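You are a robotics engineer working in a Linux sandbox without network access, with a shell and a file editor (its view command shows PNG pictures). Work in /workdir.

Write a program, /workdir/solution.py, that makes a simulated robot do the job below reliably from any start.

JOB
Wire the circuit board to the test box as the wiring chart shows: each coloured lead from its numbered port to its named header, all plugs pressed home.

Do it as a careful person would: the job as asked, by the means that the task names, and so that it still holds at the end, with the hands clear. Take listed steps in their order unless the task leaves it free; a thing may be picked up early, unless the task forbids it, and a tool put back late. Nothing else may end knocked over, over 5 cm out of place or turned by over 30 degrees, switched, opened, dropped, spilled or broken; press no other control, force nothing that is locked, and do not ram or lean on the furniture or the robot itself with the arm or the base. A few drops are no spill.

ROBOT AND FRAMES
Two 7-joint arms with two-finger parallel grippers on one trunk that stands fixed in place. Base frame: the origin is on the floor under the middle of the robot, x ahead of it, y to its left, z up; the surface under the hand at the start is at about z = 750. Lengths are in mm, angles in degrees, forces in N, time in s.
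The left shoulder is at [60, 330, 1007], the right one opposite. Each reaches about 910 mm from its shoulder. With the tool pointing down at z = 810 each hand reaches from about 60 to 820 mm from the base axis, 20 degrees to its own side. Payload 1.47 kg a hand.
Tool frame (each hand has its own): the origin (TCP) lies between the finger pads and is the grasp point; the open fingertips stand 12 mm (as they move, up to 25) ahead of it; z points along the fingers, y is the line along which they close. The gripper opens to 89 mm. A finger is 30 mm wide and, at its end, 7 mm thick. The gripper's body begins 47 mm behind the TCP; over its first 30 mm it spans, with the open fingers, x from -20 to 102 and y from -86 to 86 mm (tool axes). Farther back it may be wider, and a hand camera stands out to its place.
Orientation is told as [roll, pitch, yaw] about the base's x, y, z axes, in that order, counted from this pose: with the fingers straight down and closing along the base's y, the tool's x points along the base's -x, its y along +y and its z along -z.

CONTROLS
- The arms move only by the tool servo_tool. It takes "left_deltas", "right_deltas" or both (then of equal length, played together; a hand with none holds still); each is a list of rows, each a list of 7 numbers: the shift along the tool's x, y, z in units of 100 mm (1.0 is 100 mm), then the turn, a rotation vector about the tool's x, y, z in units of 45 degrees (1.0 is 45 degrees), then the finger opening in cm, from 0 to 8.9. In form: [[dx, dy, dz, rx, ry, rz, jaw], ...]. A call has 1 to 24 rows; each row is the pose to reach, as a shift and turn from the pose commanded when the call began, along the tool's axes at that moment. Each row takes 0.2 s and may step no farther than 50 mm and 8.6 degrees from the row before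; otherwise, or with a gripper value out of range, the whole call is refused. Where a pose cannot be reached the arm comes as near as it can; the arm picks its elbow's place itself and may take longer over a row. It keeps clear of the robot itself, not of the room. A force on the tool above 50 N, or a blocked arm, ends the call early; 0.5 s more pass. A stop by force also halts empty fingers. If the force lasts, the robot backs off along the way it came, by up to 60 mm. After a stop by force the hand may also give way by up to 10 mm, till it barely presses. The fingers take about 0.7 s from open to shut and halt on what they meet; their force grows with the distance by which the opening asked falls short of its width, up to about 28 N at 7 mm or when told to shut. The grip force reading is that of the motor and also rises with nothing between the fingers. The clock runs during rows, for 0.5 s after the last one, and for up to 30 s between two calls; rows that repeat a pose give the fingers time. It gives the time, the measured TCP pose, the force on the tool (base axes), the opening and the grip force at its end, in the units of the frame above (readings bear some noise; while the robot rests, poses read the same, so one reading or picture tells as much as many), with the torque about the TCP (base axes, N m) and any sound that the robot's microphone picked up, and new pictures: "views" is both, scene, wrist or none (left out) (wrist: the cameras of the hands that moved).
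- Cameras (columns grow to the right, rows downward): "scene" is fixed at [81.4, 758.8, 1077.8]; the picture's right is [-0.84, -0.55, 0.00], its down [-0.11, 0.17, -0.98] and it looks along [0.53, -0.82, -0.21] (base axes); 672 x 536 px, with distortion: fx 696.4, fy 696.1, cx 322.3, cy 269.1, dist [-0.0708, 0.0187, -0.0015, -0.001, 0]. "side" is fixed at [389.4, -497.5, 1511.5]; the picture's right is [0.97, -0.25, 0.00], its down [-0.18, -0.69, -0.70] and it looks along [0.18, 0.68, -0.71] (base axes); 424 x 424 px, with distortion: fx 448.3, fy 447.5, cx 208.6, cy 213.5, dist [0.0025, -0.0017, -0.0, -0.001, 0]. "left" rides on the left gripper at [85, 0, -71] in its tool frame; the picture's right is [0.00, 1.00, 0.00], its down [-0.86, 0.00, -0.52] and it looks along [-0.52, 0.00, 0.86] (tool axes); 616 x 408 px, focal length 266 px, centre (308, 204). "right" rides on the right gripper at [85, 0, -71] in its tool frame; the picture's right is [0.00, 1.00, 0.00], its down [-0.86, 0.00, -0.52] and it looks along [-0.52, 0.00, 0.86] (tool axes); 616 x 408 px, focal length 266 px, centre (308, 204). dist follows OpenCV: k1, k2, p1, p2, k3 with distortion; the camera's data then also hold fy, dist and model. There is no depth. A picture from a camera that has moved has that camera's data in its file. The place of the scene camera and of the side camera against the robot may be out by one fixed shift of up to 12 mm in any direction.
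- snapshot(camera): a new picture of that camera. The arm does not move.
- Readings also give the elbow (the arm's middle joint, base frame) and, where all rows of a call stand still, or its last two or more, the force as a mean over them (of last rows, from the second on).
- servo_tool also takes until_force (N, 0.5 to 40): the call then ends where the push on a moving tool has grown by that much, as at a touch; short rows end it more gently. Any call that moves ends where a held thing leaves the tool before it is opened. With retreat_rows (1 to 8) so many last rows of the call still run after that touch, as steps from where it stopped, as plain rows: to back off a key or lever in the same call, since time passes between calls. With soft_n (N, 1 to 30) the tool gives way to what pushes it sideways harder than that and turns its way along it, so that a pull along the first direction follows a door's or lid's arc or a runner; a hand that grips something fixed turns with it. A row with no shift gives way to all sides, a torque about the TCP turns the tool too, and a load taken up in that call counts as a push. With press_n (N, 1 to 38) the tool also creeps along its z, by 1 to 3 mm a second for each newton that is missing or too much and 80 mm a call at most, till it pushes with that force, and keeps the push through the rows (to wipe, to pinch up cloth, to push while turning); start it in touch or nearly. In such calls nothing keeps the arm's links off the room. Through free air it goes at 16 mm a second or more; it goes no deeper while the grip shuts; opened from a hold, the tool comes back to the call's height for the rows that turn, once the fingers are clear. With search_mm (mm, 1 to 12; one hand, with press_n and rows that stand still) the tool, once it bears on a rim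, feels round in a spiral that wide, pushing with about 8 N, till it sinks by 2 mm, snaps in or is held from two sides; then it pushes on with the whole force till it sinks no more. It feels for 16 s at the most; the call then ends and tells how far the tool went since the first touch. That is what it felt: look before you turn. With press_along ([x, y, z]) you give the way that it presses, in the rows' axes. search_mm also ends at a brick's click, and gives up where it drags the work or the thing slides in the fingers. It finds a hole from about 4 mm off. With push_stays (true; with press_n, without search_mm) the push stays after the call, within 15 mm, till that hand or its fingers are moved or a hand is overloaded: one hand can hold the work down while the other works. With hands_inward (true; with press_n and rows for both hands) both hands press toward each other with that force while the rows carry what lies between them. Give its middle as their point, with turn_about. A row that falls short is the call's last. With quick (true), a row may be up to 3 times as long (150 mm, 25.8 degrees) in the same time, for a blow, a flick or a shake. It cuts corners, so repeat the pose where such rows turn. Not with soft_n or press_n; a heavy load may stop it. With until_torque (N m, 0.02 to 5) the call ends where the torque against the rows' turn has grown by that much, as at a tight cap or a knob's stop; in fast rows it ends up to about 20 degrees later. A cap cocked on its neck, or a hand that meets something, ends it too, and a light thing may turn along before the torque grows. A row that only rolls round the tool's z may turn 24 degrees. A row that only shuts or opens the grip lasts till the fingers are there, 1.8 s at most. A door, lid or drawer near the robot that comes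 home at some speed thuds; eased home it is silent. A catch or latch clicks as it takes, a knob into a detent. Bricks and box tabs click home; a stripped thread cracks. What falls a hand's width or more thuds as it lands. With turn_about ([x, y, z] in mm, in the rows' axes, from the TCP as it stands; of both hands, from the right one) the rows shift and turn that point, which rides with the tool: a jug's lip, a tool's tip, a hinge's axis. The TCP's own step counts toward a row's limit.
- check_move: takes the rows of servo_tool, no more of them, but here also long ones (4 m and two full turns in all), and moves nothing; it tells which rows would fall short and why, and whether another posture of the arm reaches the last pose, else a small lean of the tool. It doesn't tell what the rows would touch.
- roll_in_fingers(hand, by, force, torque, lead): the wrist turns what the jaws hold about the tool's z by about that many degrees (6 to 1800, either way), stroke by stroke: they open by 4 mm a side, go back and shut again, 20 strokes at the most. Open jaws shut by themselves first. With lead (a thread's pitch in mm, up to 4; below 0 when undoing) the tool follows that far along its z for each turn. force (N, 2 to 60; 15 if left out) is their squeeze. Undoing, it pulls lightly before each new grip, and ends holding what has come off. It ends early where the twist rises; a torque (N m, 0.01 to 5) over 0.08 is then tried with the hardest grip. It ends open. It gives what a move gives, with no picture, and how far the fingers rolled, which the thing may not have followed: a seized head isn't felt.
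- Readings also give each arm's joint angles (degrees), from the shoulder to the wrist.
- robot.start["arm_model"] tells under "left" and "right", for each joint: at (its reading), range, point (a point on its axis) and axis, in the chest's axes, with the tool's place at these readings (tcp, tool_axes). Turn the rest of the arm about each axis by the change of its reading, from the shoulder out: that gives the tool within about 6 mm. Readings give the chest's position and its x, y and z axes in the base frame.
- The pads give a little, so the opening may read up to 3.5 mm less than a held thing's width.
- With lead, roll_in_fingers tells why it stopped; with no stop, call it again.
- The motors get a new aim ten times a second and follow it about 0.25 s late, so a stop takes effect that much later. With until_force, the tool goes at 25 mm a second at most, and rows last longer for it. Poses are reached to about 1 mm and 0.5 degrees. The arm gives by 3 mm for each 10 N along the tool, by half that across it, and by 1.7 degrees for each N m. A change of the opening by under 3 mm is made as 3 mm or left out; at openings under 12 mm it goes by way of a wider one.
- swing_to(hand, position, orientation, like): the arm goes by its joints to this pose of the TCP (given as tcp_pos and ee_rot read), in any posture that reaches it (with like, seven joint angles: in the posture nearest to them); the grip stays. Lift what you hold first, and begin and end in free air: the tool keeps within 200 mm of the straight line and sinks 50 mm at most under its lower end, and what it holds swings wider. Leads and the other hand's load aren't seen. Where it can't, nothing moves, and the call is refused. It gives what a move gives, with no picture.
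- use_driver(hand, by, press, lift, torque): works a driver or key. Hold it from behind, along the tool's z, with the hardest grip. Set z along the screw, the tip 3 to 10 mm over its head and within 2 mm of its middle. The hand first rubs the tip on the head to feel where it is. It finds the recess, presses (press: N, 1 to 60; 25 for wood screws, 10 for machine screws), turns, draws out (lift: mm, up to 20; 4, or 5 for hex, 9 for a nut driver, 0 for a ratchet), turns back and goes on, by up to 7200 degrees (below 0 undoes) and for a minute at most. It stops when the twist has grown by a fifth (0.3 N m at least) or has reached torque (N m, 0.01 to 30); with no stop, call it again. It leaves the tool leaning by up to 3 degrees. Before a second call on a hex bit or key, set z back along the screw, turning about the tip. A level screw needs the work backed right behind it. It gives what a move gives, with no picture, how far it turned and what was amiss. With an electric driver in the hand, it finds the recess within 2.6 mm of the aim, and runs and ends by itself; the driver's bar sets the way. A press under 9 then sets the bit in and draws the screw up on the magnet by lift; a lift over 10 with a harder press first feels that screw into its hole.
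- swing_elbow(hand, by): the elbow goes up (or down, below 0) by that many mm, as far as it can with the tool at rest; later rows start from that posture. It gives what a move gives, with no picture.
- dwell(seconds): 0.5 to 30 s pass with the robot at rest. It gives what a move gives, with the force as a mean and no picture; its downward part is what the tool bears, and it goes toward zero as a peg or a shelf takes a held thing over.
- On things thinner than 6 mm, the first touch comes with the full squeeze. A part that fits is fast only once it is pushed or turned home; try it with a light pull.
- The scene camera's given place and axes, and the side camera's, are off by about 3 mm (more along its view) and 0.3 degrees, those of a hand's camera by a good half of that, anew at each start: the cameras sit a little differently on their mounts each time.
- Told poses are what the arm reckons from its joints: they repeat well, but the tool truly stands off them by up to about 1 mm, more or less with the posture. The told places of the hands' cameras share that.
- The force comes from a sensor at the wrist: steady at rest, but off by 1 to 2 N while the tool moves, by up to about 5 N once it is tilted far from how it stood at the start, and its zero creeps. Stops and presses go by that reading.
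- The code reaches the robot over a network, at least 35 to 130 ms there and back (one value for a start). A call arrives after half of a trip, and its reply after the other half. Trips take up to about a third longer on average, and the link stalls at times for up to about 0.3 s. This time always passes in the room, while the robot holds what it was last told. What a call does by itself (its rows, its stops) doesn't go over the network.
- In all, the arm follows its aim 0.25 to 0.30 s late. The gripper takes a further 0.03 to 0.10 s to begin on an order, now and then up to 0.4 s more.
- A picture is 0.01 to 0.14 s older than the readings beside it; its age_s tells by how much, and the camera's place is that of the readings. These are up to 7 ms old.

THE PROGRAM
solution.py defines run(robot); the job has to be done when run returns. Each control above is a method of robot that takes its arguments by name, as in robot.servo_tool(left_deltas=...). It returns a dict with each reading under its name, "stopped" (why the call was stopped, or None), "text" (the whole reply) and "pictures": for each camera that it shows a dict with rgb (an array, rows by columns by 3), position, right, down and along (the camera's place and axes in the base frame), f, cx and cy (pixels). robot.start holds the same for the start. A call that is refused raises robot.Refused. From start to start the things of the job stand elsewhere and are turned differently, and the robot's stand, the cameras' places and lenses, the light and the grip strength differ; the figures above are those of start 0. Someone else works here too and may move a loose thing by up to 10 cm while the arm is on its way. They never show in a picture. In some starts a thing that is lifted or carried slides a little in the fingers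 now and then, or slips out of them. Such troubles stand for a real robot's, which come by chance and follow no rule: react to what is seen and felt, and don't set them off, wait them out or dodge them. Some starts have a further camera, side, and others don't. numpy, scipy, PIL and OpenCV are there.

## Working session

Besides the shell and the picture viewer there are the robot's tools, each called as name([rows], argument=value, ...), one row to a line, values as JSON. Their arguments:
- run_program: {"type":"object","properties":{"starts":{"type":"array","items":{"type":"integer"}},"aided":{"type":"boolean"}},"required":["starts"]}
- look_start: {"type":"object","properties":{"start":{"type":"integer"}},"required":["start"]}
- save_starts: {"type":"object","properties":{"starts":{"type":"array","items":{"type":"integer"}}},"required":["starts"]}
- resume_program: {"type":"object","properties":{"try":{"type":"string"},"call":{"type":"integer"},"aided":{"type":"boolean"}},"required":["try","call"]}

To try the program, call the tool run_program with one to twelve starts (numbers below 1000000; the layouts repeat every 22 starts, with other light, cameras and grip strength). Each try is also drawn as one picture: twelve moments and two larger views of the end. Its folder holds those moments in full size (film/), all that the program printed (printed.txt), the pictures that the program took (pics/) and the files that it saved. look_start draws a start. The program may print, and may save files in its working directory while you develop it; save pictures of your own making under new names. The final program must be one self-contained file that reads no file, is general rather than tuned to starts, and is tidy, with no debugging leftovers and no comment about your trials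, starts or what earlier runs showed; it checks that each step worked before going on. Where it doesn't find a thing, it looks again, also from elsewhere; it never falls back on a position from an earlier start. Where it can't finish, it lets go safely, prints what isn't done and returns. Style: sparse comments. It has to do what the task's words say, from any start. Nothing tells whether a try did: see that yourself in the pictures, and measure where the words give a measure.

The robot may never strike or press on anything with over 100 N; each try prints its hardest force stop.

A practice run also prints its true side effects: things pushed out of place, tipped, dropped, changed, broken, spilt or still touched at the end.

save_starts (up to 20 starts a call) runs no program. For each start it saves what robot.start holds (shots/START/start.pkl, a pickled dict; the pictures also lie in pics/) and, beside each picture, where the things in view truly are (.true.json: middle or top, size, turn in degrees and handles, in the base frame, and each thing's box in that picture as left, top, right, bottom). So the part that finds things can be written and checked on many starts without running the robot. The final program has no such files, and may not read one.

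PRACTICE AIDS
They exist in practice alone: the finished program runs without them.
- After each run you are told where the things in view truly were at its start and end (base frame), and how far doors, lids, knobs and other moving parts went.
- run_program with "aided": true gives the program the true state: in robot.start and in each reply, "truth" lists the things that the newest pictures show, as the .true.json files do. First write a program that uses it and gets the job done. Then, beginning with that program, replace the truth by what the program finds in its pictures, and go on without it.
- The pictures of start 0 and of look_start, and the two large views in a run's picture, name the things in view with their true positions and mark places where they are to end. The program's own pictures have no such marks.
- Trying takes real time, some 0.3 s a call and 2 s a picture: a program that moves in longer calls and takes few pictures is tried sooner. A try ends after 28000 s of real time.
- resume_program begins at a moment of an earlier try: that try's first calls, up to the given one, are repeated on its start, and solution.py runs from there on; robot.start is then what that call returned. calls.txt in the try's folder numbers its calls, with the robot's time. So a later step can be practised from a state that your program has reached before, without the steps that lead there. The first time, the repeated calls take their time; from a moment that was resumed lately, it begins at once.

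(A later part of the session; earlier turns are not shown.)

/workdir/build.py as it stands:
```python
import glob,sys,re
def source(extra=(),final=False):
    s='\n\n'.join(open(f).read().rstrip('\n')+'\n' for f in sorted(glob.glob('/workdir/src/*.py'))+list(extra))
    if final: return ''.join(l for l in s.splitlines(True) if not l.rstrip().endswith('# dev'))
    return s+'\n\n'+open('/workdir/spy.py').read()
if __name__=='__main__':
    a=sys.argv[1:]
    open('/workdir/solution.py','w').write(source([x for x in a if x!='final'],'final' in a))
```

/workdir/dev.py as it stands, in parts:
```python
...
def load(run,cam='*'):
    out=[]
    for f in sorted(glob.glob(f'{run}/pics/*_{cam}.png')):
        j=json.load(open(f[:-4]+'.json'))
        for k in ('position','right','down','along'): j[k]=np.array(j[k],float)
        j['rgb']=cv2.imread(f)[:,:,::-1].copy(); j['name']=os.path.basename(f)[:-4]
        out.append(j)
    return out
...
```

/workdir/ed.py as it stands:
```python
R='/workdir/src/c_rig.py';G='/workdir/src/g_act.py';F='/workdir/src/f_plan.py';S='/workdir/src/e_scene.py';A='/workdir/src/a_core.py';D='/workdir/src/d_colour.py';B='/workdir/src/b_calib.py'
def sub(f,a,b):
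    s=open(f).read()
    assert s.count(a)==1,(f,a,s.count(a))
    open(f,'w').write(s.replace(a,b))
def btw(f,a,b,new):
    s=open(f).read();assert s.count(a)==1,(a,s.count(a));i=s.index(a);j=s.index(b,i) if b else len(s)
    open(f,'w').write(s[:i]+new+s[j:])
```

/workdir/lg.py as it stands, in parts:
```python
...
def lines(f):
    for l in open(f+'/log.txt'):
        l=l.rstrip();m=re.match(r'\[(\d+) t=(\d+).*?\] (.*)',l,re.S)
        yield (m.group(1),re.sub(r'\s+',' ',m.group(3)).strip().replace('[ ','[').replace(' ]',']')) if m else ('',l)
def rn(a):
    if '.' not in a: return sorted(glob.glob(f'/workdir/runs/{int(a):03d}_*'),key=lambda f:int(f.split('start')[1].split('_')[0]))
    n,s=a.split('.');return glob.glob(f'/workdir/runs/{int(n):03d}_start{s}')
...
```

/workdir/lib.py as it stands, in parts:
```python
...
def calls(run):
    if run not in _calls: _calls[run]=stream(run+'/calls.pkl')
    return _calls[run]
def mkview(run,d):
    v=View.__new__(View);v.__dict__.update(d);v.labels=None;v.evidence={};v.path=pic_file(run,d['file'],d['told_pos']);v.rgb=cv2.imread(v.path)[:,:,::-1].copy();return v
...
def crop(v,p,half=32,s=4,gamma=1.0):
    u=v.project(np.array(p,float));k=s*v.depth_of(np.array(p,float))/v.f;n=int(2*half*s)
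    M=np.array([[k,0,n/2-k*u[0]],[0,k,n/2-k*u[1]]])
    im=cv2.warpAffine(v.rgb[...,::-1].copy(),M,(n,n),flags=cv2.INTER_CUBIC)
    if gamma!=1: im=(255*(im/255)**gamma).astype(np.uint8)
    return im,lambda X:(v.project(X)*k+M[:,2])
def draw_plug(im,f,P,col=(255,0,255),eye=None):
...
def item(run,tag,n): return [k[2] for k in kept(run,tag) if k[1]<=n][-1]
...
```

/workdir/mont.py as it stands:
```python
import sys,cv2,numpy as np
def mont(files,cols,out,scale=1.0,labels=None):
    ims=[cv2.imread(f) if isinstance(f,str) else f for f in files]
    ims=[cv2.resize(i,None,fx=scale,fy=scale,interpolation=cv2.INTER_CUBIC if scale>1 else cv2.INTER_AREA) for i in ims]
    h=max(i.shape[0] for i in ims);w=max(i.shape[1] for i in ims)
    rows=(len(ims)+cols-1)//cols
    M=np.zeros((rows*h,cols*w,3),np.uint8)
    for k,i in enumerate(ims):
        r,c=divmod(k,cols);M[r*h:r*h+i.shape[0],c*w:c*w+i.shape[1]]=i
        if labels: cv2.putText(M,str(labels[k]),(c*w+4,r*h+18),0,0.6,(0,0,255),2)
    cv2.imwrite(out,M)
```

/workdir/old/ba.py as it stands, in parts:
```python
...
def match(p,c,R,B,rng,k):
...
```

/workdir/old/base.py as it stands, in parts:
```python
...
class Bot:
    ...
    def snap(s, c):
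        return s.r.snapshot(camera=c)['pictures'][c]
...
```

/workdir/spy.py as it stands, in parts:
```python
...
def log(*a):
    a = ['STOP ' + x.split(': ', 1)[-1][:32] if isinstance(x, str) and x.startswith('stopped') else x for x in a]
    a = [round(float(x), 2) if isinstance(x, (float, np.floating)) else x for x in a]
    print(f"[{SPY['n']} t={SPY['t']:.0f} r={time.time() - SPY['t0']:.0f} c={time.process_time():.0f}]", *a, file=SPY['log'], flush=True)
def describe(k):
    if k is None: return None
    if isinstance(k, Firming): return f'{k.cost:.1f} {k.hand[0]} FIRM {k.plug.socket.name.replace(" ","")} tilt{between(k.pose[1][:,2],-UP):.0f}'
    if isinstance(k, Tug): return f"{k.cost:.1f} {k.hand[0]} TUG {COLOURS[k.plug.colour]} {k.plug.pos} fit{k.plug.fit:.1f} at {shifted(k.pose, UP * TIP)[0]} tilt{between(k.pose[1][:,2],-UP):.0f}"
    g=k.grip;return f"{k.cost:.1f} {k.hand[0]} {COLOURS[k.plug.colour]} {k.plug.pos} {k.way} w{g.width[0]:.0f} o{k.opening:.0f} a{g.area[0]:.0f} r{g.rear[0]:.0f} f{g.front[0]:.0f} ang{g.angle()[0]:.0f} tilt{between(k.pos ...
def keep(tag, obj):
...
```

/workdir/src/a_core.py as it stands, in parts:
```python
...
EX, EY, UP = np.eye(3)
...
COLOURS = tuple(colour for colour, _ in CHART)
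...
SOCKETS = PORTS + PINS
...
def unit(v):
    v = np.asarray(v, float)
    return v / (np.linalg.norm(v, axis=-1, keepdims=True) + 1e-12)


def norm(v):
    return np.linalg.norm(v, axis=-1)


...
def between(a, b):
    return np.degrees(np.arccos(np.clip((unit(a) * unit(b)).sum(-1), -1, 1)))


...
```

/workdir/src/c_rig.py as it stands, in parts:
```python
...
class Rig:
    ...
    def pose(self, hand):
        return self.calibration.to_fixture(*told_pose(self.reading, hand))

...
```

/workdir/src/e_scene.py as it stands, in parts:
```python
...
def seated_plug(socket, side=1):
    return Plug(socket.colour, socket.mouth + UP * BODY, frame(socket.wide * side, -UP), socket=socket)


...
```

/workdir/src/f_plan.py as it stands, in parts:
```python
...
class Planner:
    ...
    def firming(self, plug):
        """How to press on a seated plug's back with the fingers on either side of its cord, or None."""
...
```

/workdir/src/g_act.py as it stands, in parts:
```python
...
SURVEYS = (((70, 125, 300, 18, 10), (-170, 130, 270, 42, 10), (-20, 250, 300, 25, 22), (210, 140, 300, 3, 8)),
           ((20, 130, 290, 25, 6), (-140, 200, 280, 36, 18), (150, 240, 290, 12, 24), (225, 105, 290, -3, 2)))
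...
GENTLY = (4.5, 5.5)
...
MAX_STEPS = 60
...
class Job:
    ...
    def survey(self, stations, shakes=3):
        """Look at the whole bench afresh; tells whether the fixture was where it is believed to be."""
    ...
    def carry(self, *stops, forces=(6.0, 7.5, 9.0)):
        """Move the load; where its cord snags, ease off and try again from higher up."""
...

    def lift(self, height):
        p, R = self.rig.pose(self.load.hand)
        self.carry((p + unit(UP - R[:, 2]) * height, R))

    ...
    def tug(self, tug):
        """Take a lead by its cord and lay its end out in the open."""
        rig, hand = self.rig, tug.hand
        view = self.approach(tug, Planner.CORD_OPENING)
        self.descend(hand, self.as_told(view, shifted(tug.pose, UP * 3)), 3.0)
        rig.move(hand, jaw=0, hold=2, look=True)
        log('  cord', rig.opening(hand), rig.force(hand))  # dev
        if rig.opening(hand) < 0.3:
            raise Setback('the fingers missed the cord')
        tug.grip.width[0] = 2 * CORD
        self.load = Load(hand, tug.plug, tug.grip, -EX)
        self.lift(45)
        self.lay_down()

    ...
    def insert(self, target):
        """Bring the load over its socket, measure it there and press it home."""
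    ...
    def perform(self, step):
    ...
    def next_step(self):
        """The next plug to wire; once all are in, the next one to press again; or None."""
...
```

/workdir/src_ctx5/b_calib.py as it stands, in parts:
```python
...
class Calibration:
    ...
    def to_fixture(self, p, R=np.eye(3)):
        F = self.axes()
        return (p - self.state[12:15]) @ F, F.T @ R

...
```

```bash
cd /workdir && cat x4.py | head -40; python lg.py 15.50 -r0:110 -gseated -w120 | head -20; python lg.py 15.47 -r255:280 -a -w170; tail -n +1 runs/015_start50/calls.txt | sed -n 68,76p | cut -c1-200
```

```text
MAX_STEPS=2
== 015_start50
31 seated? POWER [-0.4 -0.2 -0.3] 2.18 0.91 477.99
71 seated? POWER [0.1 -0.1 -0.4] 1.7 0.93 420.63
71 seated? USB [-0.7 0.6 0.4] 0.65 0.58 154.75
104 seated? POWER [-0.6 -0.3 -0.3] 2.67 0.91 481.17
104 seated? USB [-0.3 1.1 1.7] 0.49 0.69 242.07
104 seated? SERIAL [-0.4 -0.1 -0.3] 1.87 0.75 154.94
== 015_start47
255 HEARD: THUD
259 probe (0, 0) [1.8 -18.5] 17.6 17.9@4/2 24.9@-19/7 24.9 [-6.8 2.4 17.2] 3.2
261 carry None [-0.6 0.2 0.7] [0.2 -0.2 -0.2] 3.2 [37. 42. -10. 78. 4. 62. -66.]
262 go None r [0.4 0.3 0.4] [-52. 45. 70. 151. -8. -32. 43.] l [0.1 -0.2 0.] [37. 42. -10. 78. 4. 62. -66.]
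263 go None r [-0.3 -0.3 -0.7] [-88. -30. 148. 140. 58. -40. 85.] l [0.3 0.1 -0.1] [37. 42. -10. 78. 4. 62. -66.]
263 SETBACK the plug has slipped out
265 let go None [0.1 0. -0.1] [-182.2 -87.4 226.6]
267 go None r [-28.7 49.7 -10.3] [-19. 49. 46. 36. 147. -95. -163.]
267 untwist right [-18.7 48.8 46.3 36.4 146.6 -95.4 -162.8]
268 lay down [58.5 221.7 48.7]
269 carry None [0.3 0.9 0.2] [-0.3 -0.2 -0.3] 3.2 [30. 30. -22. 106. -12. 47. -81.]
270 carry STOP the force on the tool changed by [0.4 -1.1 10.4] [-0.4 -0.5 1.8] 2.8 [30. 32. -22. 106. -12. 46. -80.]
272 let go None [-0.2 -0.4 -0.1] [52.6 185.3 193.1]
274 go None l [-0.2 -0.6 0.4] [38. 1. -22. 124. 8. 35. 11.] r [-0.3 -0.1 0.3] [12. 11. 18. 113. -6. 36. 36.]
275 go None l [0.1 0.9 0.1] [16. -25. 6. 166. -32. 4. 57.] r [0.2 0.1 -0.5] [-9. -31. 57. 160. -25. 4. 81.]
276 go None l [0.4 -0.3 0.2] [52. -31. -52. 150. -8. 24. 10.] r [0.4 -0.8 0.6] [45. -16. -23. 147. 12. 16. 15.]
277 go None l [0.8 0.9 -1.5] [42. 43. -54. 70. 42. 81. -9.] r [-0.3 0.9 -1.] [36. 39. -23. 68. 20. 64. 13.]
277 shares [0.7 0.8 0.9 0.9 0.8 0.8 0.7 0.7]
277 seated? FAN [0.5 0.9 1.6] 4.19 0.75 265.74
277 seated? USB [-0.3 0.6 -0.3] 0.39 0.79 205.57
277 seated? port 4 [0.2 0.2 0.2] 0.72 0.83 103.41
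277 seated? CPU [0.1 0.3 -0.4] 1.8 0.83 438.7
277 seated? PANEL [-0.4 -0.2 0.] 2.33 0.91 371.3
277 survey [2, 0, 2, 2, 2, 2] 5 []
277 STEP 8 9.6 l TUG green [13.2 104.2 14.7] fit0.5 at [-44. 71.6 30.1] tilt0 [7.2 8.1 9.2 9.6 9.6 9.7 9.8 9.8]
278 go None l [-0.4 -0.5 0.2] [63. 15. -42. 119. 13. 50. -121.] r [-0.6 0.1 0.6] [18. 20. -36. 79. 11. 85. -17.]
280 down STOP the force on the tool changed by [0.9 0.3 24.8] [0.5 0.2 1.]
68 194.1 s servo_tool
69 197.4 s servo_tool
70 199.8 s servo_tool
71 202.1 s servo_tool
72 212.4 s servo_tool
73 213.6 s servo_tool
74 215.9 s servo_tool
75 217.3 s servo_tool
76 219.3 s servo_tool
```

```bash
cd /workdir && cat > /tmp/e2.py <<'E'
import sys; sys.path.insert(0,'/workdir')
from ed import *
sub(G,"""    def lift(self, height):
        p, R = self.rig.pose(self.load.hand)
        self.carry((p + unit(UP - R[:, 2]) * height, R))""","""    def lift(self, height, **options):
        p, R = self.rig.pose(self.load.hand)
        self.carry((p + unit(UP - R[:, 2]) * height, R), **options)""")
sub(G,"self.lift(45)","self.lift(45, forces=GENTLY)")
E
python /tmp/e2.py; cat > xr.py <<'E'
def resumed(robot, run_dir, call):
    import pickle
    def stream(f):
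        with open(f, 'rb') as o:
            while True:
                try: yield pickle.load(o)
                except EOFError: return
    first = next(stream(run_dir + '/calls.pkl'))[3]
    robot.start = {**first, **robot.start}
    d = [k[2] for k in stream(run_dir + '/keep.pkl') if k[0] == 'scene' and k[1] <= call][-1]
    job = Job(robot); job.rig.calibration.state = d['state'].copy()
    job.seated = [s for s in SOCKETS for p in d['plugs'] if p['socket'] == s.name]; job.pressed = set(job.seated)
    return job
def truths(job):
    T = job.robot.snapshot(camera='left').get('truth', [])
    for s in job.seated:
        P = [job.rig.calibration.to_fixture(np.array(t['centre'], float))[0] - seated_plug(s).pos for t in T if t['name'] == COLOURS[s.colour] + ' plug']
        if P: log('   TRUE', s.name, min(P, key=norm), job.proud.get(s))
E
cat > x5.py <<'E'
def run(robot):
    global MAX_STEPS
    if robot.start['t'] < 500:
        job = resumed(robot, '/workdir/runs/015_start50', 104)
        job.survey(SURVEYS[0]); truths(job)
        for k, s in enumerate(list(job.seated)):
            plug = next(p for p in job.scene.plugs if p.socket is s)
            step = job.planner.firming(plug); log('STEP', k, describe(step))
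            if step: job.perform(step)
            job.survey(SURVEYS[(k + 1) % 2]); truths(job)
        for k in range(3):
            step = job.next_step(); log('STEP', k, describe(step)); job.perform(step); job.survey(SURVEYS[k % 2]); truths(job)
    else:
        job = resumed(robot, '/workdir/runs/015_start47', 272)
        job.survey(SURVEYS[0]); job.survey(SURVEYS[1])
E
python build.py xr.py x5.py; grep -n "^t\b" runs/015_start50/calls.txt | head -1; sed -n '104p;272p' runs/015_start50/calls.txt; sed -n 272p runs/015_start47/calls.txt
```

```text
104 298.1 s swing_to
272 801.4 s servo_tool
272 723.8 s servo_tool
```

resume_program(try="015_start50", call=104, aided=true)

```text
start 50: the program ran to its end; ended at 770 s after 178 calls; force stops 0; side effects: none; picture: runs/016_start50/film.png
truly, at the start (base frame, mm): red lead middle [529.0, 140.0, 788.0]; red plug middle [444.0, 188.0, 756.0], turned 35.0 degrees; red plug middle [558.0, 23.0, 784.0], turned 143.0 degrees; blue lead middle [591.0, 180.0, 775.0]; blue plug middle [572.0, 98.0, 784.0], turned 118.0 degrees; blue plug middle [549.0, 190.0, 766.0], turned -99.0 degrees; white lead middle [526.0, 251.0, 766.0]; white plug middle [489.0, 304.0, 756.0], turned -135.0 degrees; white plug middle [500.0, 183.0, 766.0], turned -14.0 degrees; yellow lead middle [599.0, -91.0, 771.0]; yellow plug middle [655.0, 3.0, 766.0], turned -102.0 degrees; yellow plug middle [645.0, -143.0, 757.0], turned 93.0 degrees; green lead middle [625.0, -146.0, 758.0]; green plug middle [427.0, -99.0, 757.0], turned 106.0 degrees; green plug middle [754.0, -163.0, 756.0], turned 24.0 degrees; orange lead middle [636.0, -80.0, 774.0]
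truly, at the end (base frame, mm): red lead middle [529.0, 125.0, 783.0]; red plug middle [444.0, 188.0, 756.0], turned 32.0 degrees; red plug middle [620.0, 25.0, 787.0], turned -90.0 degrees; blue lead middle [566.0, 281.0, 772.0]; blue plug middle [575.0, 148.0, 787.0], turned 180.0 degrees; blue plug middle [609.0, 388.0, 756.0], turned 78.0 degrees; white lead middle [529.0, 193.0, 782.0]; white plug middle [507.0, 125.0, 787.0], turned -90.0 degrees; white plug middle [497.0, 182.0, 764.0], turned -37.0 degrees; yellow lead middle [567.0, -119.0, 763.0]; yellow plug middle [507.0, -216.0, 756.0], turned 47.0 degrees; yellow plug middle [638.0, -129.0, 756.0], turned 89.0 degrees; green lead middle [601.0, -5.0, 796.0]; green plug middle [506.0, 66.0, 788.0], turned -91.0 degrees; green plug middle [628.0, -123.0, 773.0], turned -79.0 degrees; orange lead middle [559.0, -65.0, 788.0]
```

```bash
cd /workdir; python lg.py 16.50 -a -w170 | grep -v "go None\|shares\|seated?"
```

```text
== 016_start50
5 untwist left [113.1 -26.6 -122.4 77.5 -22.3 88. -11.3]
6 survey [1, 2, 2, 2, 2, 2] 3 []
7 TRUE POWER [0.3 -0.7 -0.4] [np.float64(0.46966737388678725)]
7 TRUE USB [0.3 2.5 1.6] [np.float64(2.278297608195562)]
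7 TRUE SERIAL [0.4 -0.5 -0.4] [np.float64(0.2815165889277583)]
7 STEP 0 1.5 l FIRM POWER tilt18
10 down None [-0.5 -0. -0.] [-0.1 -0.4 -0.8]
12 firm [0.3 -0.5 0.4] [0.2 0.7 0.3] 8.0 False
13 firm [0.3 -0.7 0.1] [0. 0.6 5.8] 8.0 False
14 firm [0.7 -0.5 -0.1] [-2.4 1.3 12.9] 8.3 False
15 firm [0.4 -0.3 -0.1] [-3. 1.4 17.6] 8.8 False
16 firm [-0. -0.5 -0.3] [-1.7 0.4 18.5] 8.3 False
17 firm [-0.3 -0.1 -0.2] [1.8 -1.4 7.6] 8.3 False
27 untwist right [120.4 -35.1 -105.6 77.2 -33.6 91.7 10.1]
28 survey [1, 2, 2, 2, 2, 2] 3 []
29 TRUE POWER [0.4 -0.9 -0.4] [np.float64(0.9238016250914435)]
29 TRUE USB [0.5 2.2 1.6] [np.float64(2.278297608195562), np.float64(2.7078386339518454)]
29 TRUE SERIAL [0.5 -0.8 -0.4] [np.float64(0.2815165889277583), np.float64(0.3765987695976765)]
29 STEP 1 1.0 l FIRM USB tilt0
32 down None [-0.3 -0.3 -0.7] [-0.1 0.2 -0.3]
34 firm [0.4 -0.4 3.1] [0.6 -1.3 1.2] 6.4 False
35 firm [0.4 -0.1 3.] [0.1 -0.2 6.9] 6.4 False
36 firm [1.3 -0.7 2.3] [-0.5 0.4 12.1] 6.4 False
37 firm [0.9 -1.4 1.4] [-0.5 -0.7 17.] 6.4 False
38 firm [0.6 -3.2 0.8] [-1.1 -2.3 17.8] 6.7 False
39 firm [0.2 -3.4 0.8] [2.2 -2.8 6.] 6.7 False
48 survey [1, 2, 2, 2, 2, 2] 3 []
49 TRUE POWER [0.5 -1. -0.4] [np.float64(0.9238016250914435), np.float64(0.6763226365416855)]
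49 TRUE USB [-0.5 0.1 0.6] [np.float64(2.888812767269464)]
49 TRUE SERIAL [0.6 -0.9 -0.4] [np.float64(0.3765987695976765), np.float64(0.1401078446037591)]
49 STEP 2 0.9 l FIRM SERIAL tilt0
52 down None [-0.7 0.1 -0.5] [-0.1 -0.3 0.2]
54 firm [0.4 -0.2 0.1] [-0.1 0.4 0.6] 8.0 False
55 firm [0.4 -0.2 -0.3] [-1.2 0.7 9.1] 8.0 False
56 firm [0.6 -0. -0.4] [-1.6 1.2 15.] 8.0 False
57 firm [0.6 -0. -0.7] [-2.3 0.6 18.7] 8.0 False
58 firm [0.3 -0.3 -0.8] [-1.5 -0.1 19.8] 8.0 False
59 firm [-0.3 -0.2 -0.4] [1.6 -0.5 4.8] 8.0 False
69 untwist left [112.3 -26.7 -121.3 77.8 -22.6 87.7 -11.2]
70 untwist right [121.4 -34.4 -107.3 76.6 -32.5 91.8 9.6]
71 survey [1, 2, 2, 2, 2, 2] 3 []
72 TRUE POWER [0.5 -1. -0.4] [np.float64(0.6763226365416855), np.float64(1.2483299714148206)]
72 TRUE USB [-0.5 0.1 0.6] [np.float64(2.888812767269464), np.float64(2.449923960974651)]
72 TRUE SERIAL [0.6 -0.9 -0.4] [np.float64(0.798203095664648)]
72 STEP 0 4.5 l blue [9.1 28.1 34.6] direct w16 o29 a121 r-49 f11 ang0 tilt1 roll0
73 near 0.7 fit 0.76 0.85 [0.1 -0. 0.] [-0. -0.1 0.2]
75 down None [0.3 -0. 0.8] [-0. -0.1 -0.2]
76 shut 16.3 [16.] [109.] [0.3 -0.5 0.1] None
77 carry None [-0.1 0.5 -0.3] [-0.2 -0.1 -0.2] 16.3 [12. 24. 15. 107. -6. 49. 58.]
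77 spread left [17. 107.6 395.] [0.3 -0.3 -0.9]
78 carry None [1.4 -0.4 -0.3] [0.1 -0.1 -1.] 16.3 [-0. -2. 10. 98. 18. 66. 45.]
79 carry None [0.2 0.4 -0.3] [-0.2 0.2 -1.] 16.3 [-13. 4. -4. 89. 24. 78. 21.]
80 carry None [0.1 -0.5 -0.3] [-0.3 0. -0.8] 16.3 [-12. 3. -3. 105. 25. 63. 15.]
81 carry None [-0.4 -0.2 -0.] [-0.4 -0.4 -0.9] 16.0 [-1. 5. 6. 126. 31. 34. 22.]
81 way direct {'direct': 3.8, 'pass': inf, 'pass twice': 7.8, 'shift': 11.8}
81 seat left FAN tool [[0.0, 1.0, 0.0], [0.0, 0.0, -1.0]]
82 carry None [0.2 0. 0.3] [-0.4 -0.1 0.1] 16.0 [17. 24. 4. 108. -2. 49. 112.]
83 held [0.7 0.6] 0.0 fit 0.84 376.41 [0.4 0.1 -0.4] [-0.5 1.6 -0.]
83 area [110.5] angle [1.7] cost 3.7
90 probe (0, 0) [-0.2 -0.] 7.7 7.5@7/2 7.3@11/3 4.8@10/0 0.1@10/2SNAP 0.0 [0.1 -0. -0.2] 16.0
98 survey [2, 2, 2, 2, 2, 2] 4 []
99 TRUE FAN [0.5 -0.8 -0.4] [np.float64(0.7685169981260728)]
99 TRUE POWER [0.5 -0.8 -0.4] [np.float64(1.2483299714148206), np.float64(0.5444194581940904)]
99 TRUE USB [-0.5 0.2 0.6] [np.float64(2.449923960974651), np.float64(2.8146768393274595)]
99 TRUE SERIAL [0.5 -0.8 -0.4] [np.float64(0.798203095664648), np.float64(0.6246157205082024)]
99 STEP 1 7.3 l orange [26.7 -117.3 14.] pass twice w16 o24 a90 r-20 f12 ang90 tilt1 roll0
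101 near 0.66 fit 0.8 0.91 [-0. 0. 0.] [-0.1 0.1 -0.2]
103 down None [-0.1 -0.6 -1.] [-0.1 -0.6 0.3]
104 shut 16.0 [16.] [98.4] [-0.1 -0.4 0.4] None
105 carry None [-0.4 -0.4 0.2] [-0.3 -0.2 -0.5] 16.0 [35. 41. 1. 83. 0. 55. -128.]
105 way pass twice {'direct': inf, 'pass': inf, 'pass twice': 5.1, 'shift': 9.1}
105 handover 3.22 [50. -100. 200.] [-0. -0.4 0.9] entry [30. 0. -3.] area [94.8] [160.] [12.]
107 carry None [-0.4 0.5 -0.1] [0.3 0.5 -2.] 16.3 [21. 20. -1. 116. 108. 47. 35.]
108 held [0. 0.6] 0.3 fit 0.85 335.65 [0.1 0.6 -1.] [-0.3 0.7 0.2]
110 in None [0.1 0.4 0.] [126.9]
111 took 12.0 [12.] [1.2 -0.3 -0.4] None
115 spread right [79.6 -123.6 395.] [0.3 0.3 -0.9]
116 carry None [0.2 -0.5 0.2] [0.6 0.5 -1.1] 12.0 [-26. 33. 72. 74. -27. 70. -11.]
117 carry None [-0.1 -0.2 0.8] [0.3 0.7 -0.8] 12.0 [-79. 31. 104. 96. -20. 69. -26.]
118 carry None [0.2 0. 0.2] [0.3 0.8 -0.7] 12.0 [-82. 34. 100. 112. -24. 55. -26.]
119 carry None [-0.4 0.3 0.] [0.3 0.6 -0.8] 12.0 [-53. 26. 78. 127. -28. 27. -9.]
119 way pass {'direct': inf, 'pass': 3.0, 'pass twice': inf, 'shift': 9.1}
119 handover 6.19 [0. -150. 150.] [0.3 -0.9 -0.] entry [30. 0. -3.] area [114.] [0.] [16.]
120 carry None [0.2 0.2 -0.4] [0.5 0.9 -0.1] 12.0 [-55. 83. 74. 103. 13. 56. 10.]
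121 held [0.2 0.8] 0.0 fit 0.82 315.44 [-0. -0. 0.5] [-1.3 5.2 -0.4]
123 in None [-0.4 0.6 -0.5] [132.]
125 took 16.3 [16.] [1.4 0.7 -2.1] None
129 way direct {'direct': 0.6, 'pass': inf, 'pass twice': 5.2, 'shift': 9.1}
129 seat left PANEL tool [[0.0, 1.0, 0.0], [0.0, 0.0, -1.0]]
130 carry None [-0.3 0.1 -0.5] [-0.3 0. 0.1] 16.3 [54. 30. -21. 100. 13. 52. 117.]
131 held [0.7 0.5] 0.3 fit 0.89 482.55 [0.7 -0.4 1.9] [0.7 5.6 -0.1]
131 area [108.8] angle [5.7] cost 1.12
135 probe (0, 0) [-0. 0.1] 8.1 8.1@7/4 7.9@10/2 7.9 [-0.5 0. -0.1] 16.3
141 probe (1.8, 0) [2. 0.4] 8.0 7.9@6/2 7.9@10/2 7.9 [-0.4 -0.5 -0.3] 16.0
151 probe (-1.8, 0) [-1.2 -0.1] 8.7 6.7@4/0 5.7@9/2 4.4@12/1 -0.0@12/1SNAP -0.1 [0.1 -0.3 -0.1] 16.0
160 untwist left [118.1 -22.4 -131.9 79. -16.4 85.8 -14.4]
161 survey [2, 2, 2, 2, 2, 2] 5 []
162 TRUE FAN [0.5 -0.8 -0.3] [np.float64(0.7685169981260728), np.float64(1.37667457399499)]
162 TRUE POWER [0.4 -0.8 -0.3] [np.float64(0.5444194581940904), np.float64(0.8253814707030429)]
162 TRUE USB [-0.6 0.2 0.7] [np.float64(2.8146768393274595), np.float64(2.1023828960393454)]
162 TRUE SERIAL [0.5 -0.8 -0.3] [np.float64(0.6246157205082024), np.float64(0.7648183630033674)]
162 STEP 2 7.7 l TUG yellow [84.8 -79.3 18.4] fit0.8 at [44. -91.2 25.7] tilt0
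165 down None [0.3 0.3 -0.1] [-0.1 -0.3 -0.2]
166 cord 1.9 [-0.2 -0.2 0.2]
167 carry None [-0.3 0.5 0.9] [-0. -0.3 -0.3] 1.9 [25. 43. 12. 77. -9. 61. 98.]
167 lay down [-36.1 -234.4 32.5]
169 carry None [-0.3 0.3 0.] [0.3 -0.5 -0.6] 1.9 [9. 49. 48. 89. -25. 44. -42.]
170 carry None [0.3 -0.1 -0.3] [-0. -0.1 -0.5] 1.9 [10. 57. 45. 83. -27. 43. -46.]
177 survey [2, 2, 2, 2, 1, 2] 5 []
178 TRUE FAN [0.4 -0.8 -0.3] [np.float64(1.37667457399499), np.float64(0.771424874562529)]
178 TRUE POWER [0.4 -0.8 -0.3] [np.float64(0.8253814707030429), np.float64(0.501975996462643)]
178 TRUE USB [-0.6 0.2 0.7] [np.float64(2.1023828960393454), np.float64(2.3377670179512844)]
178 TRUE SERIAL [0.4 -0.8 -0.3] [np.float64(0.7648183630033674), np.float64(0.5976243171916189)]
178 end 285 MB
```

```bash
cd /workdir && python lg.py 15.50 -r31:72 -a -w200 | grep -v "go None\|shares"; python lg.py 16.50 -gUSB -w100; cat t22.py
```

```text
== 015_start50
31 seated? POWER [-0.4 -0.2 -0.3] 2.18 0.91 477.99
31 survey [2, 2, 2, 2, 2, 2] 1 []
31 STEP 1 4.1 l green [-135.7 -168.6 6.7] pass w16 o29 a90 r12 f-20 ang90 tilt6 [4.1 4.2 5.1 5.3 6.3 7.4 7.4 7.4]
33 near 0.68 fit 0.68 0.81 [-0.2 -0.2 -0.1] [0.4 -0.3 1.2]
35 down None [0.3 0.7 0.4] [0.2 0.1 -0.3]
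36 shut 16.0 [16.] [88.6] [0.2 -0. 0.] None
37 carry None [-0.2 -0.3 0.3] [0.2 -0.3 -0.4] 16.0 [22. 28. 32. 113. -29. 40. -92.]
37 way pass {'direct': inf, 'pass': 2.7, 'pass twice': inf, 'shift': 11.0}
37 handover 5.47 [50. -150. 150.] [0.2 0.9 -0.4] entry [30. 0. -3.] area [152.] [0.] [12.]
39 carry None [-0.2 -0.5 0.7] [0.7 -0. -0.8] 16.0 [26. 40. 2. 72. 26. 64. 92.]
41 held [0.8 0.6] 0.0 fit 0.78 343.23 [0.2 -0.6 -0.9] [-0.1 0. -0.1]
43 in None [0.1 0.2 1.1] [128.]
45 took 12.0 [12.] [0.5 0.7 -0.4] None
49 way direct {'direct': 0.7, 'pass': inf, 'pass twice': 5.2, 'shift': 11.0}
49 seat right USB tool [[0.0, 1.0, 0.0], [0.0, 0.0, -1.0]]
51 carry None [-0.4 -0.1 -0.2] [0.2 0.3 0.1] 12.0 [26. 33. 19. 94. -13. 55. -41.]
52 held [0.6 0.7] 0.0 fit 0.79 362.45 [0. -0. -1.3] [0. 0.4 0.1]
52 area [148.7] angle [0.4] cost 0.62
59 probe (0, 0) [-0.5 0.9] 7.7 7.3@4/0 6.6@9/0 4.8@12/1 0.5@12/1SNAP 0.5 [0. 0.3 -0.3] 12.0
62 let go STOP the force on the tool changed by [-0.1 -0.3 -0.6] [-57.1 -6.9 85.9]
64 let go STOP the force on the tool changed by [0.1 -0.1 -0.9] [-60.3 14.9 81.5]
71 seated? POWER [0.1 -0.1 -0.4] 1.7 0.93 420.63
71 seated? USB [-0.7 0.6 0.4] 0.65 0.58 154.75
71 survey [2, 2, 2, 2, 2, 2] 2 []
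71 STEP 2 3.2 l white [-74.5 234.6 5.9] pass w16 o29 a84 r14 f-22 ang90 tilt0 [3.2 4.6 6. 6.2 6.5 7.3 7.8 7.8]
72 near 0.64 fit 0.59 0.71 [0. 0. 0.] [-0. -0.2 -0.]
== 016_start50
6 seated? USB [-0.5 0.9 1.] 2.06 0.58 156.79
7 TRUE USB [0.3 2.5 1.6] [np.float64(2.278297608195562)]
28 seated? USB [-0.5 0.9 1.6] 0.91 0.7 248.3
29 TRUE USB [0.5 2.2 1.6] [np.float64(2.278297608195562), np.float64(2.7078386339518454)]
29 STEP 1 1.0 l FIRM USB tilt0
48 seated? USB [-1. 1.1 0.7] 6.18 0.81 208.81
49 TRUE USB [-0.5 0.1 0.6] [np.float64(2.888812767269464)]
71 seated? USB [-1. 0.9 0.4] 5.58 0.79 279.68
72 TRUE USB [-0.5 0.1 0.6] [np.float64(2.888812767269464), np.float64(2.449923960974651)]
98 seated? USB [-1.2 1. 0.7] 4.72 0.83 211.67
99 TRUE USB [-0.5 0.2 0.6] [np.float64(2.449923960974651), np.float64(2.8146768393274595)]
161 seated? USB [-1.1 0.6 0.4] 3.69 0.78 273.24
162 TRUE USB [-0.6 0.2 0.7] [np.float64(2.8146768393274595), np.float64(2.1023828960393454)]
177 seated? USB [-0.9 0.9 0.5] 3.92 0.83 222.49
178 TRUE USB [-0.6 0.2 0.7] [np.float64(2.1023828960393454), np.float64(2.3377670179512844)]
from lib import *
out=[]
for a in sys.argv[1:]:
    r,n,s=a.split(':');run=rn(r);d=item(run,'scene',int(n));S=[x for x in SOCKETS if x.name==s.replace('_',' ')][0]
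    V=[mkview(run,v) for v in d['views']];P=seated_plug(S)
    V=sorted(V,key=lambda v:-abs(between(v.pos-P.pos,UP)))[:6]
    for v in V:
        im,f=crop(v,P.pos-UP*4,22,4.5,.8);out.append(im)
mont(out,6,'v/a.png')
```

```bash
cd /workdir && cat > t33.py <<'E'
from lib import *
import lg,re
for run in lg.rn(sys.argv[1]):
    hist={};snap={};cur=None
    for n,b in lg.lines(run):
        m=re.match(r'seat (\w+) (port \d|\w+)',b)
        if m: cur=m.group(2)
        if 'SNAP' in b: snap[cur]=(n,b);hist[cur]=[]
        m=re.match(r'seated\? (port \d|\w+) \[(.*?)\] (\S+) (\S+)',b)
        if m:
            v=np.array(m.group(2).split(),float);hist.setdefault(m.group(1),[]).append((int(n),v[2]+norm(v[:2])+float(m.group(3))/8,v[2],float(m.group(4))))
    for s,h in hist.items():
        if len(h)>1 and np.median([x[1] for x in h[-4:]])>1.5:
            print(run[-2:],s,snap[s][0],snap[s][1][:130]);print('      ',' '.join(f'{n}:{x:.1f}' for n,x,z,f in h[:22]))
E
python t33.py 15
```

```text
44 POWER 308 probe (0, 0) [0.7 -0.] 8.5 7.0@4/1 6.5@10/6 5.6@11/3 4.3@15/2 3.6@21/2 -0.2@20/2SNAP -0.3 [0.6 0.2 0.2] 23.9
       318:0.7 381:2.5 398:2.3 444:2.6 480:1.9 494:2.4 537:2.2 551:2.3 562:2.6 578:2.7 643:2.3 657:2.6 673:1.6 689:2.2 726:1.8 744:2.6 760:2.2 776:1.9 792:2.2 806:2.5 823:1.9 837:1.9
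44 PANEL 223 probe (0, 0) [0.5 0.6] 8.4 7.9@6/2 7.9@12/2 5.2@10/2 0.3@10/2SNAP 0.3 [0.2 0.4 -0.5] 16.1
       231:0.2 267:0.5 292:0.7 318:0.4 381:1.3 398:0.4 444:0.9 480:1.6 494:2.6 537:1.8 551:2.0 562:1.7 578:2.1 643:2.0 657:1.7 673:1.7 689:2.1 726:1.8 744:2.3 760:2.1 776:2.5 792:1.9
44 FAN 256 probe (0, 0) [1. -0.6] 7.5 6.6@4/3 6.5@8/2 3.7@11/2 -0.9@10/1SNAP -0.9 [0.5 0.3 -0.5] 16.1
       267:2.6 292:3.1 318:3.3 381:2.1 398:1.9 444:2.5 480:2.4 494:2.1 537:1.7 551:1.7 562:1.3 578:1.5 643:2.7 657:2.9 673:2.9 689:2.8 726:2.8 744:2.8 760:2.2 776:3.0 792:2.4 806:2.7
44 port 5 468 probe (0, 0) [0.4 -0.3] 7.3 7.0@6/3 6.4@8/1 4.6@11/1 0.2@10/1SNAP 0.1 [0.2 0.2 -0.2] 23.9
       480:0.2 494:0.5 537:-0.0 551:0.4 562:2.4 578:2.8 643:2.6 657:3.0 673:2.5 689:2.7 726:2.5 744:2.6 760:2.2 776:2.3 792:2.3 806:2.4 823:2.4 837:2.3 854:2.2 891:2.2
46 FAN 112 probe (0, 0) [-0.4 -0.1] 7.0 6.2@5/1 5.5@10/1 4.2@11/0 -0.0@13/1SNAP -0.0 [0. 0.2 -0.3] 16.0
       124:2.7 170:2.5 213:3.1 230:2.7 241:2.8 278:2.5 292:2.6 380:2.5 394:3.1 420:2.7 482:2.1 498:1.9 512:2.6 559:2.1 594:2.2 610:1.8 626:2.0 642:1.8 658:2.3 674:1.9 690:2.3 706:1.8
46 port 3 161 probe (0, 1.7) [0.2 0.4] 8.0 7.4@3/1 6.2@8/3 4.9@11/1 0.3@10/2SNAP 0.3 [0.3 -0.1 -0.1] 16.4
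       170:0.5 213:0.8 230:0.3 241:0.5 278:0.2 292:0.5 380:0.3 394:4.0 420:2.2 482:3.3 498:3.5 512:3.3 559:4.0 594:4.2 610:3.7 626:5.2 642:4.1 658:4.0 674:3.1 690:4.3 706:3.6 719:4.1
47 port 4 80 probe (0, -1.7) [0.1 -1.3] 6.9 6.5@4/1 5.8@7/0 3.6@12/3 -0.5@10/2SNAP -0.5 [-0.2 0.3 -0.9] 16.0
       91:0.6 115:0.5 137:0.6 151:0.5 186:0.6 227:0.7 277:0.6 294:0.5 337:0.6 353:0.7 367:0.7 378:0.5 386:0.8 413:0.7 423:0.6 433:0.7 449:0.8 473:0.9 523:0.8 550:0.7 560:0.6 572:0.6
48 PANEL 22 probe (0, 0) [0.4 -0.2] 7.2 6.7@4/0 5.5@10/3 4.5@12/2 -0.0@10/2SNAP -0.0 [0. 0.2 -0.1] 12.0
       32:0.9 56:0.6 90:0.8 128:0.5 172:0.5 189:0.3 230:0.7 246:0.6 265:0.6 309:0.6 356:0.6 372:0.6 388:0.6 404:0.5 426:0.6 442:0.6 483:0.4 499:0.4 515:0.4 580:0.4 634:0.4 651:0.5
48 POWER 847 probe (-1.8, 0) [-1.2 0.4] 7.0 6.3@4/1 5.9@8/2 4.2@11/1 0.8@13/0SNAP 0.8 [0.8 -0.3 -0.1] 12.0
       859:3.8 873:3.7 889:3.7 906:3.5 924:3.8 944:3.2 961:3.6 976:3.6 995:3.4 1007:3.4 1026:3.4 1043:3.2 1060:3.7 1083:3.2 1102:3.2 1117:3.2 1130:3.2 1149:3.2 1166:3.4 1182:3.3 1200:3.5 1216:3.6
48 port 2 742 probe (1.8, 0) [0.7 0.1] 8.3 8.0@4/1 7.9@9/2 5.6@10/0 4.4@15/2 0.2@16/1SNAP 0.3 [0.4 0.4 -0.4] 23.9
       753:0.8 767:3.7 781:1.9 797:1.7 815:2.3 859:1.8 873:2.6 889:1.7 906:3.1 924:2.1 944:2.4 961:1.6 976:1.7 995:1.6 1007:1.9 1026:1.5 1043:3.7 1060:1.7 1083:3.4 1102:1.5 1117:3.4 1130:1.6
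49 port 2 210 probe (0, 0) [0. -0.3] 7.9 7.5@4/3 7.3@9/4 5.6@11/1 0.8@10/3SNAP 0.8 [0.1 0. 0.5] 23.9
       222:0.8 236:0.6 253:0.4 297:0.7 348:0.8 366:4.1 379:2.4 393:3.9 420:2.5 445:4.1 458:3.2 474:4.8 505:4.5 516:4.4 529:3.0 542:3.9 555:2.5 566:3.6 580:1.7 594:3.3 607:2.9 618:2.8
49 PANEL 337 probe (0, 0) [-0.7 -1.] 8.7 7.5@5/1 5.8@8/2 4.3@12/1 -0.3@11/1SNAP -0.5 [-0.2 1. 0.5] 16.0
       348:-0.1 366:2.6 379:2.8 393:2.4 420:3.1 445:2.9 458:3.0 474:3.0 505:3.1 516:2.9 529:2.5 542:2.8 555:2.6 566:2.8 580:2.7 594:2.7 607:2.8 618:2.6 641:3.0 673:3.1 687:2.9 731:2.7
50 USB 59 probe (0, 0) [-0.5 0.9] 7.7 7.3@4/0 6.6@9/0 4.8@12/1 0.5@12/1SNAP 0.5 [0. 0.3 -0.3] 12.0
       71:1.4 104:2.9 129:1.9 174:2.9 208:2.1 242:2.9 253:1.7 270:3.4 278:1.9 289:3.2 324:1.7 388:3.0 433:4.2 450:2.8 464:3.1 506:2.7 523:4.1 534:2.9 570:3.9
51 PANEL 119 probe (0, 0) [-0.4 1.4] 8.1 7.4@8/3 6.6@9/1 4.6@11/1 0.8@14/1SNAP 0.8 [0.5 -0.1 0.2] 16.0
       132:0.7 142:0.7 197:0.2 268:0.3 285:0.6 295:0.2 309:0.2 322:0.1 339:0.5 351:0.1 368:0.5 384:0.4 430:0.2 446:0.6 464:1.3 514:0.5 556:0.8 572:1.2 589:0.9 606:1.2 660:0.5 676:0.8
52 port 2 72 probe (0, 0) [-0.4 0.2] 8.2 7.7@4/0 6.9@8/1 5.1@11/1 4.5@15/2 0.3@17/2SNAP 0.2 [-0.3 0.4 0.9] 24.1
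       84:0.4 108:0.6 128:-0.3 224:0.5 297:-0.2 307:0.3 335:-0.5 352:0.6 419:0.2 462:-0.2 496:0.1 520:0.2 537:-0.2 569:0.3 585:0.5 601:0.4 617:0.1 633:2.8 649:2.7 663:2.5 692:1.8 708:2.3
52 port 5 511 probe (0, 0) [1.2 0.2] 6.5 6.0@4/2 5.4@10/2 4.0@10/0 2.9@16/2 -0.5@17/1SNAP -0.6 [0.9 0.3 0.4] 24.1
       520:0.4 537:-0.0 569:0.5 585:0.2 601:0.3 617:-0.0 633:0.7 649:1.2 663:1.9 692:1.0 708:1.5 722:1.3 741:1.7 754:1.5 790:1.5 804:1.1 841:1.5
53 SERIAL 456 probe (0, 0) [1. -0.3] 7.8 7.4@9/1 6.2@8/1 4.3@13/0 0.2@12/1SNAP 0.1 [-0.3 0.7 1.3] 12.0
       467:0.9 481:0.1 494:0.7 532:0.2 546:2.0 562:2.7 601:2.2 615:2.5 661:1.6 672:1.9 685:1.7 701:1.8 714:1.7 728:1.4 745:1.3 759:1.6 775:1.5 791:1.8 804:1.8 818:1.5 913:1.4 921:1.4
53 PANEL 67 probe (0, 0) [-0.1 -0.4] 5.7 4.9@6/1 3.4@9/1 2.5@13/2 -1.4@11/1SNAP -1.4 [-0.2 0.4 0.5] 12.0
       77:1.3 126:1.1 162:1.3 176:2.1 211:2.5 224:1.7 238:2.4 266:1.7 277:2.1 293:2.5 374:1.7 414:1.7 425:1.9 441:1.5 467:1.7 481:1.7 494:1.6 532:1.2 546:2.1 562:1.7 601:2.3 615:1.7
53 port 1 901 probe (-1.8, -1.7) [-0.8 -0.4] 9.7 9.0@4/1 5.7@6/4 3.7@10/1 -0.6@12/2SNAP -0.7 [-0.8 0.7 2.2] 12.0
       913:2.8 921:2.5 934:3.0 950:3.2 964:3.4 981:2.9 1005:3.5
54 USB 189 probe (0, 0) [-0.5 -0.] 8.8 7.1@5/2 6.3@9/2 4.7@12/1 2.2@14/1SNAP 1.8 [0.3 0.1 -0.3] 12.2
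       198:1.2 214:0.4 228:0.6 251:0.9 281:1.0 292:0.7 309:-0.0 405:1.2 419:0.8 482:2.8 500:3.1 514:2.5 541:2.8 552:2.6 566:2.6 580:2.2 597:2.6 608:2.3 622:2.5 638:2.3 652:2.7 666:2.3
54 CPU 269 probe (0, 0) [-1.6 -0.] 8.3 7.6@5/1 7.2@9/2 6.8@14/2 4.2@15/1 1.0@17/0SNAP 0.8 [0.4 -0.1 -0.1] 12.2
       281:1.4 292:2.3 309:1.8 405:1.0 419:1.2 482:1.2 500:0.8 514:1.5 541:2.0 552:2.0 566:1.3 580:1.0 597:1.3 608:1.3 622:1.7 638:1.2 652:1.5 666:1.4 683:1.7 697:1.4 714:2.1 730:1.6
54 POWER 395 probe (1.8, 0) [1.2 -0.2] 7.9 7.0@4/1 6.8@9/3 5.2@11/1 3.8@17/3 3.1@20/1 -0.6@21/1SNAP -0.9 [0.1 -0.1 -0.3] 24.0
       405:1.5 419:0.6 482:2.3 500:2.2 514:2.1 541:1.2 552:2.4 566:1.6 580:2.6 597:1.7 608:2.6 622:1.8 638:2.8 652:1.8 666:2.4 683:1.4 697:2.2 714:2.0 730:2.5 747:1.4 761:0.9 778:1.8
54 FAN 529 probe (0, 0) [-0.1 0.2] 6.1 5.6@4/0 4.8@9/1 3.0@10/1 -1.2@12/2SNAP -1.2 [0.8 -0.2 -0.3] 12.2
       541:0.3 552:1.1 566:0.4 580:0.8 597:0.9 608:0.6 622:0.1 638:0.9 652:0.4 666:0.7 683:0.2 697:0.6 714:0.1 730:1.1 747:-0.0 761:1.6 778:2.4 791:2.1 810:1.2 859:1.3 876:1.3 890:1.3
55 port 3 98 probe (-1.8, 0) [-1.3 0.] 7.2 6.5@4/1 5.8@9/2 4.2@12/2 0.2@11/3SNAP 0.2 [-0.9 -0.2 0.7] 12.1
       107:1.2 142:1.1 174:1.4 187:1.3 201:1.3 216:0.9 242:1.3 257:1.0 290:1.2 305:0.9 339:1.3 356:1.3 370:1.0 398:1.3 414:2.5 428:1.8 442:2.0 460:1.5 474:2.6 512:1.3 528:2.1 545:1.8
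55 port 2 232 probe (0, 0) [0.2 0.1] 8.4 8.0@5/1 7.3@9/2 6.0@12/0 5.3@16/1 1.2@16/2SNAP 1.1 [-0.1 -0.4 0.4] 24.0
       242:0.3 257:0.1 290:0.2 305:-0.1 339:0.2 356:-0.1 370:0.1 398:0.1 414:0.4 428:-0.1 442:0.3 460:-0.1 474:0.4 512:0.0 528:0.3 545:0.1 556:0.2 573:-0.1 589:0.1 606:0.2 638:0.2 701:0.3
55 USB 386 probe (0, 0) [0. -0.2] 8.5 6.9@5/1 6.1@10/1 4.5@13/1 0.5@13/1SNAP 0.4 [-0.3 -0. -0.2] 12.1
       398:0.3 414:0.8 428:0.4 442:0.7 460:0.1 474:0.8 512:0.4 528:0.9 545:0.3 556:0.9 573:0.4 589:0.5 606:2.0 638:2.4 701:2.2 717:2.1 734:2.4 748:2.4 765:2.2 779:2.3 842:2.3 856:2.2
```

```bash
cd /workdir && cat > t22.py <<'E'
from lib import *
out=[]
for a in sys.argv[1:]:
    r,n,s=a.split(':');run=rn(r);d=item(run,'scene',int(n));S=[x for x in SOCKETS if x.name==s.replace('_',' ')][0]
    V=[mkview(run,v) for v in d['views']];P=seated_plug(S)
    V=sorted(V,key=lambda v:-abs(between(v.pos-P.pos,UP)))[:5]
    for v in V:
        im,f=crop(v,P.pos-UP*4,24,6,.8);out.append(draw_plug(im,f,P,eye=v.pos))
mont(out,5,'v/a.png')
E
python t22.py 16.50:28:USB 16.50:48:USB 15.46:627:port_3; python - <<'E'
import sys;sys.path.insert(0,'/workdir')
from lib import *
for n,_,_,r in calls(rn('16.50')):
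    for t in r.get('truth',[]):
        if t['name']=='green plug' and t['centre'][2]>780 and n in(7,29,49,99): print(n,t)
E
```

```text
7 {'name': 'green plug', 'centre': [507.0, 68.0, 789.0], 'size': [16.0, 12.0, 37.0], 'yaw': -90.0, 'tilt': 13, 'foot_top_z': [769.0, 809.0]}
29 {'name': 'green plug', 'centre': [507.0, 68.0, 789.0], 'size': [16.0, 12.0, 37.0], 'yaw': -90.0, 'tilt': 12, 'foot_top_z': [769.0, 809.0]}
49 {'name': 'green plug', 'centre': [506.0, 66.0, 788.0], 'size': [16.0, 12.0, 37.0], 'yaw': -92.0, 'tilt': 5, 'foot_top_z': [768.0, 807.0]}
99 {'name': 'green plug', 'centre': [506.0, 66.0, 788.0], 'size': [16.0, 12.0, 37.0], 'yaw': -91.0, 'tilt': 5, 'foot_top_z': [769.0, 807.0]}
```

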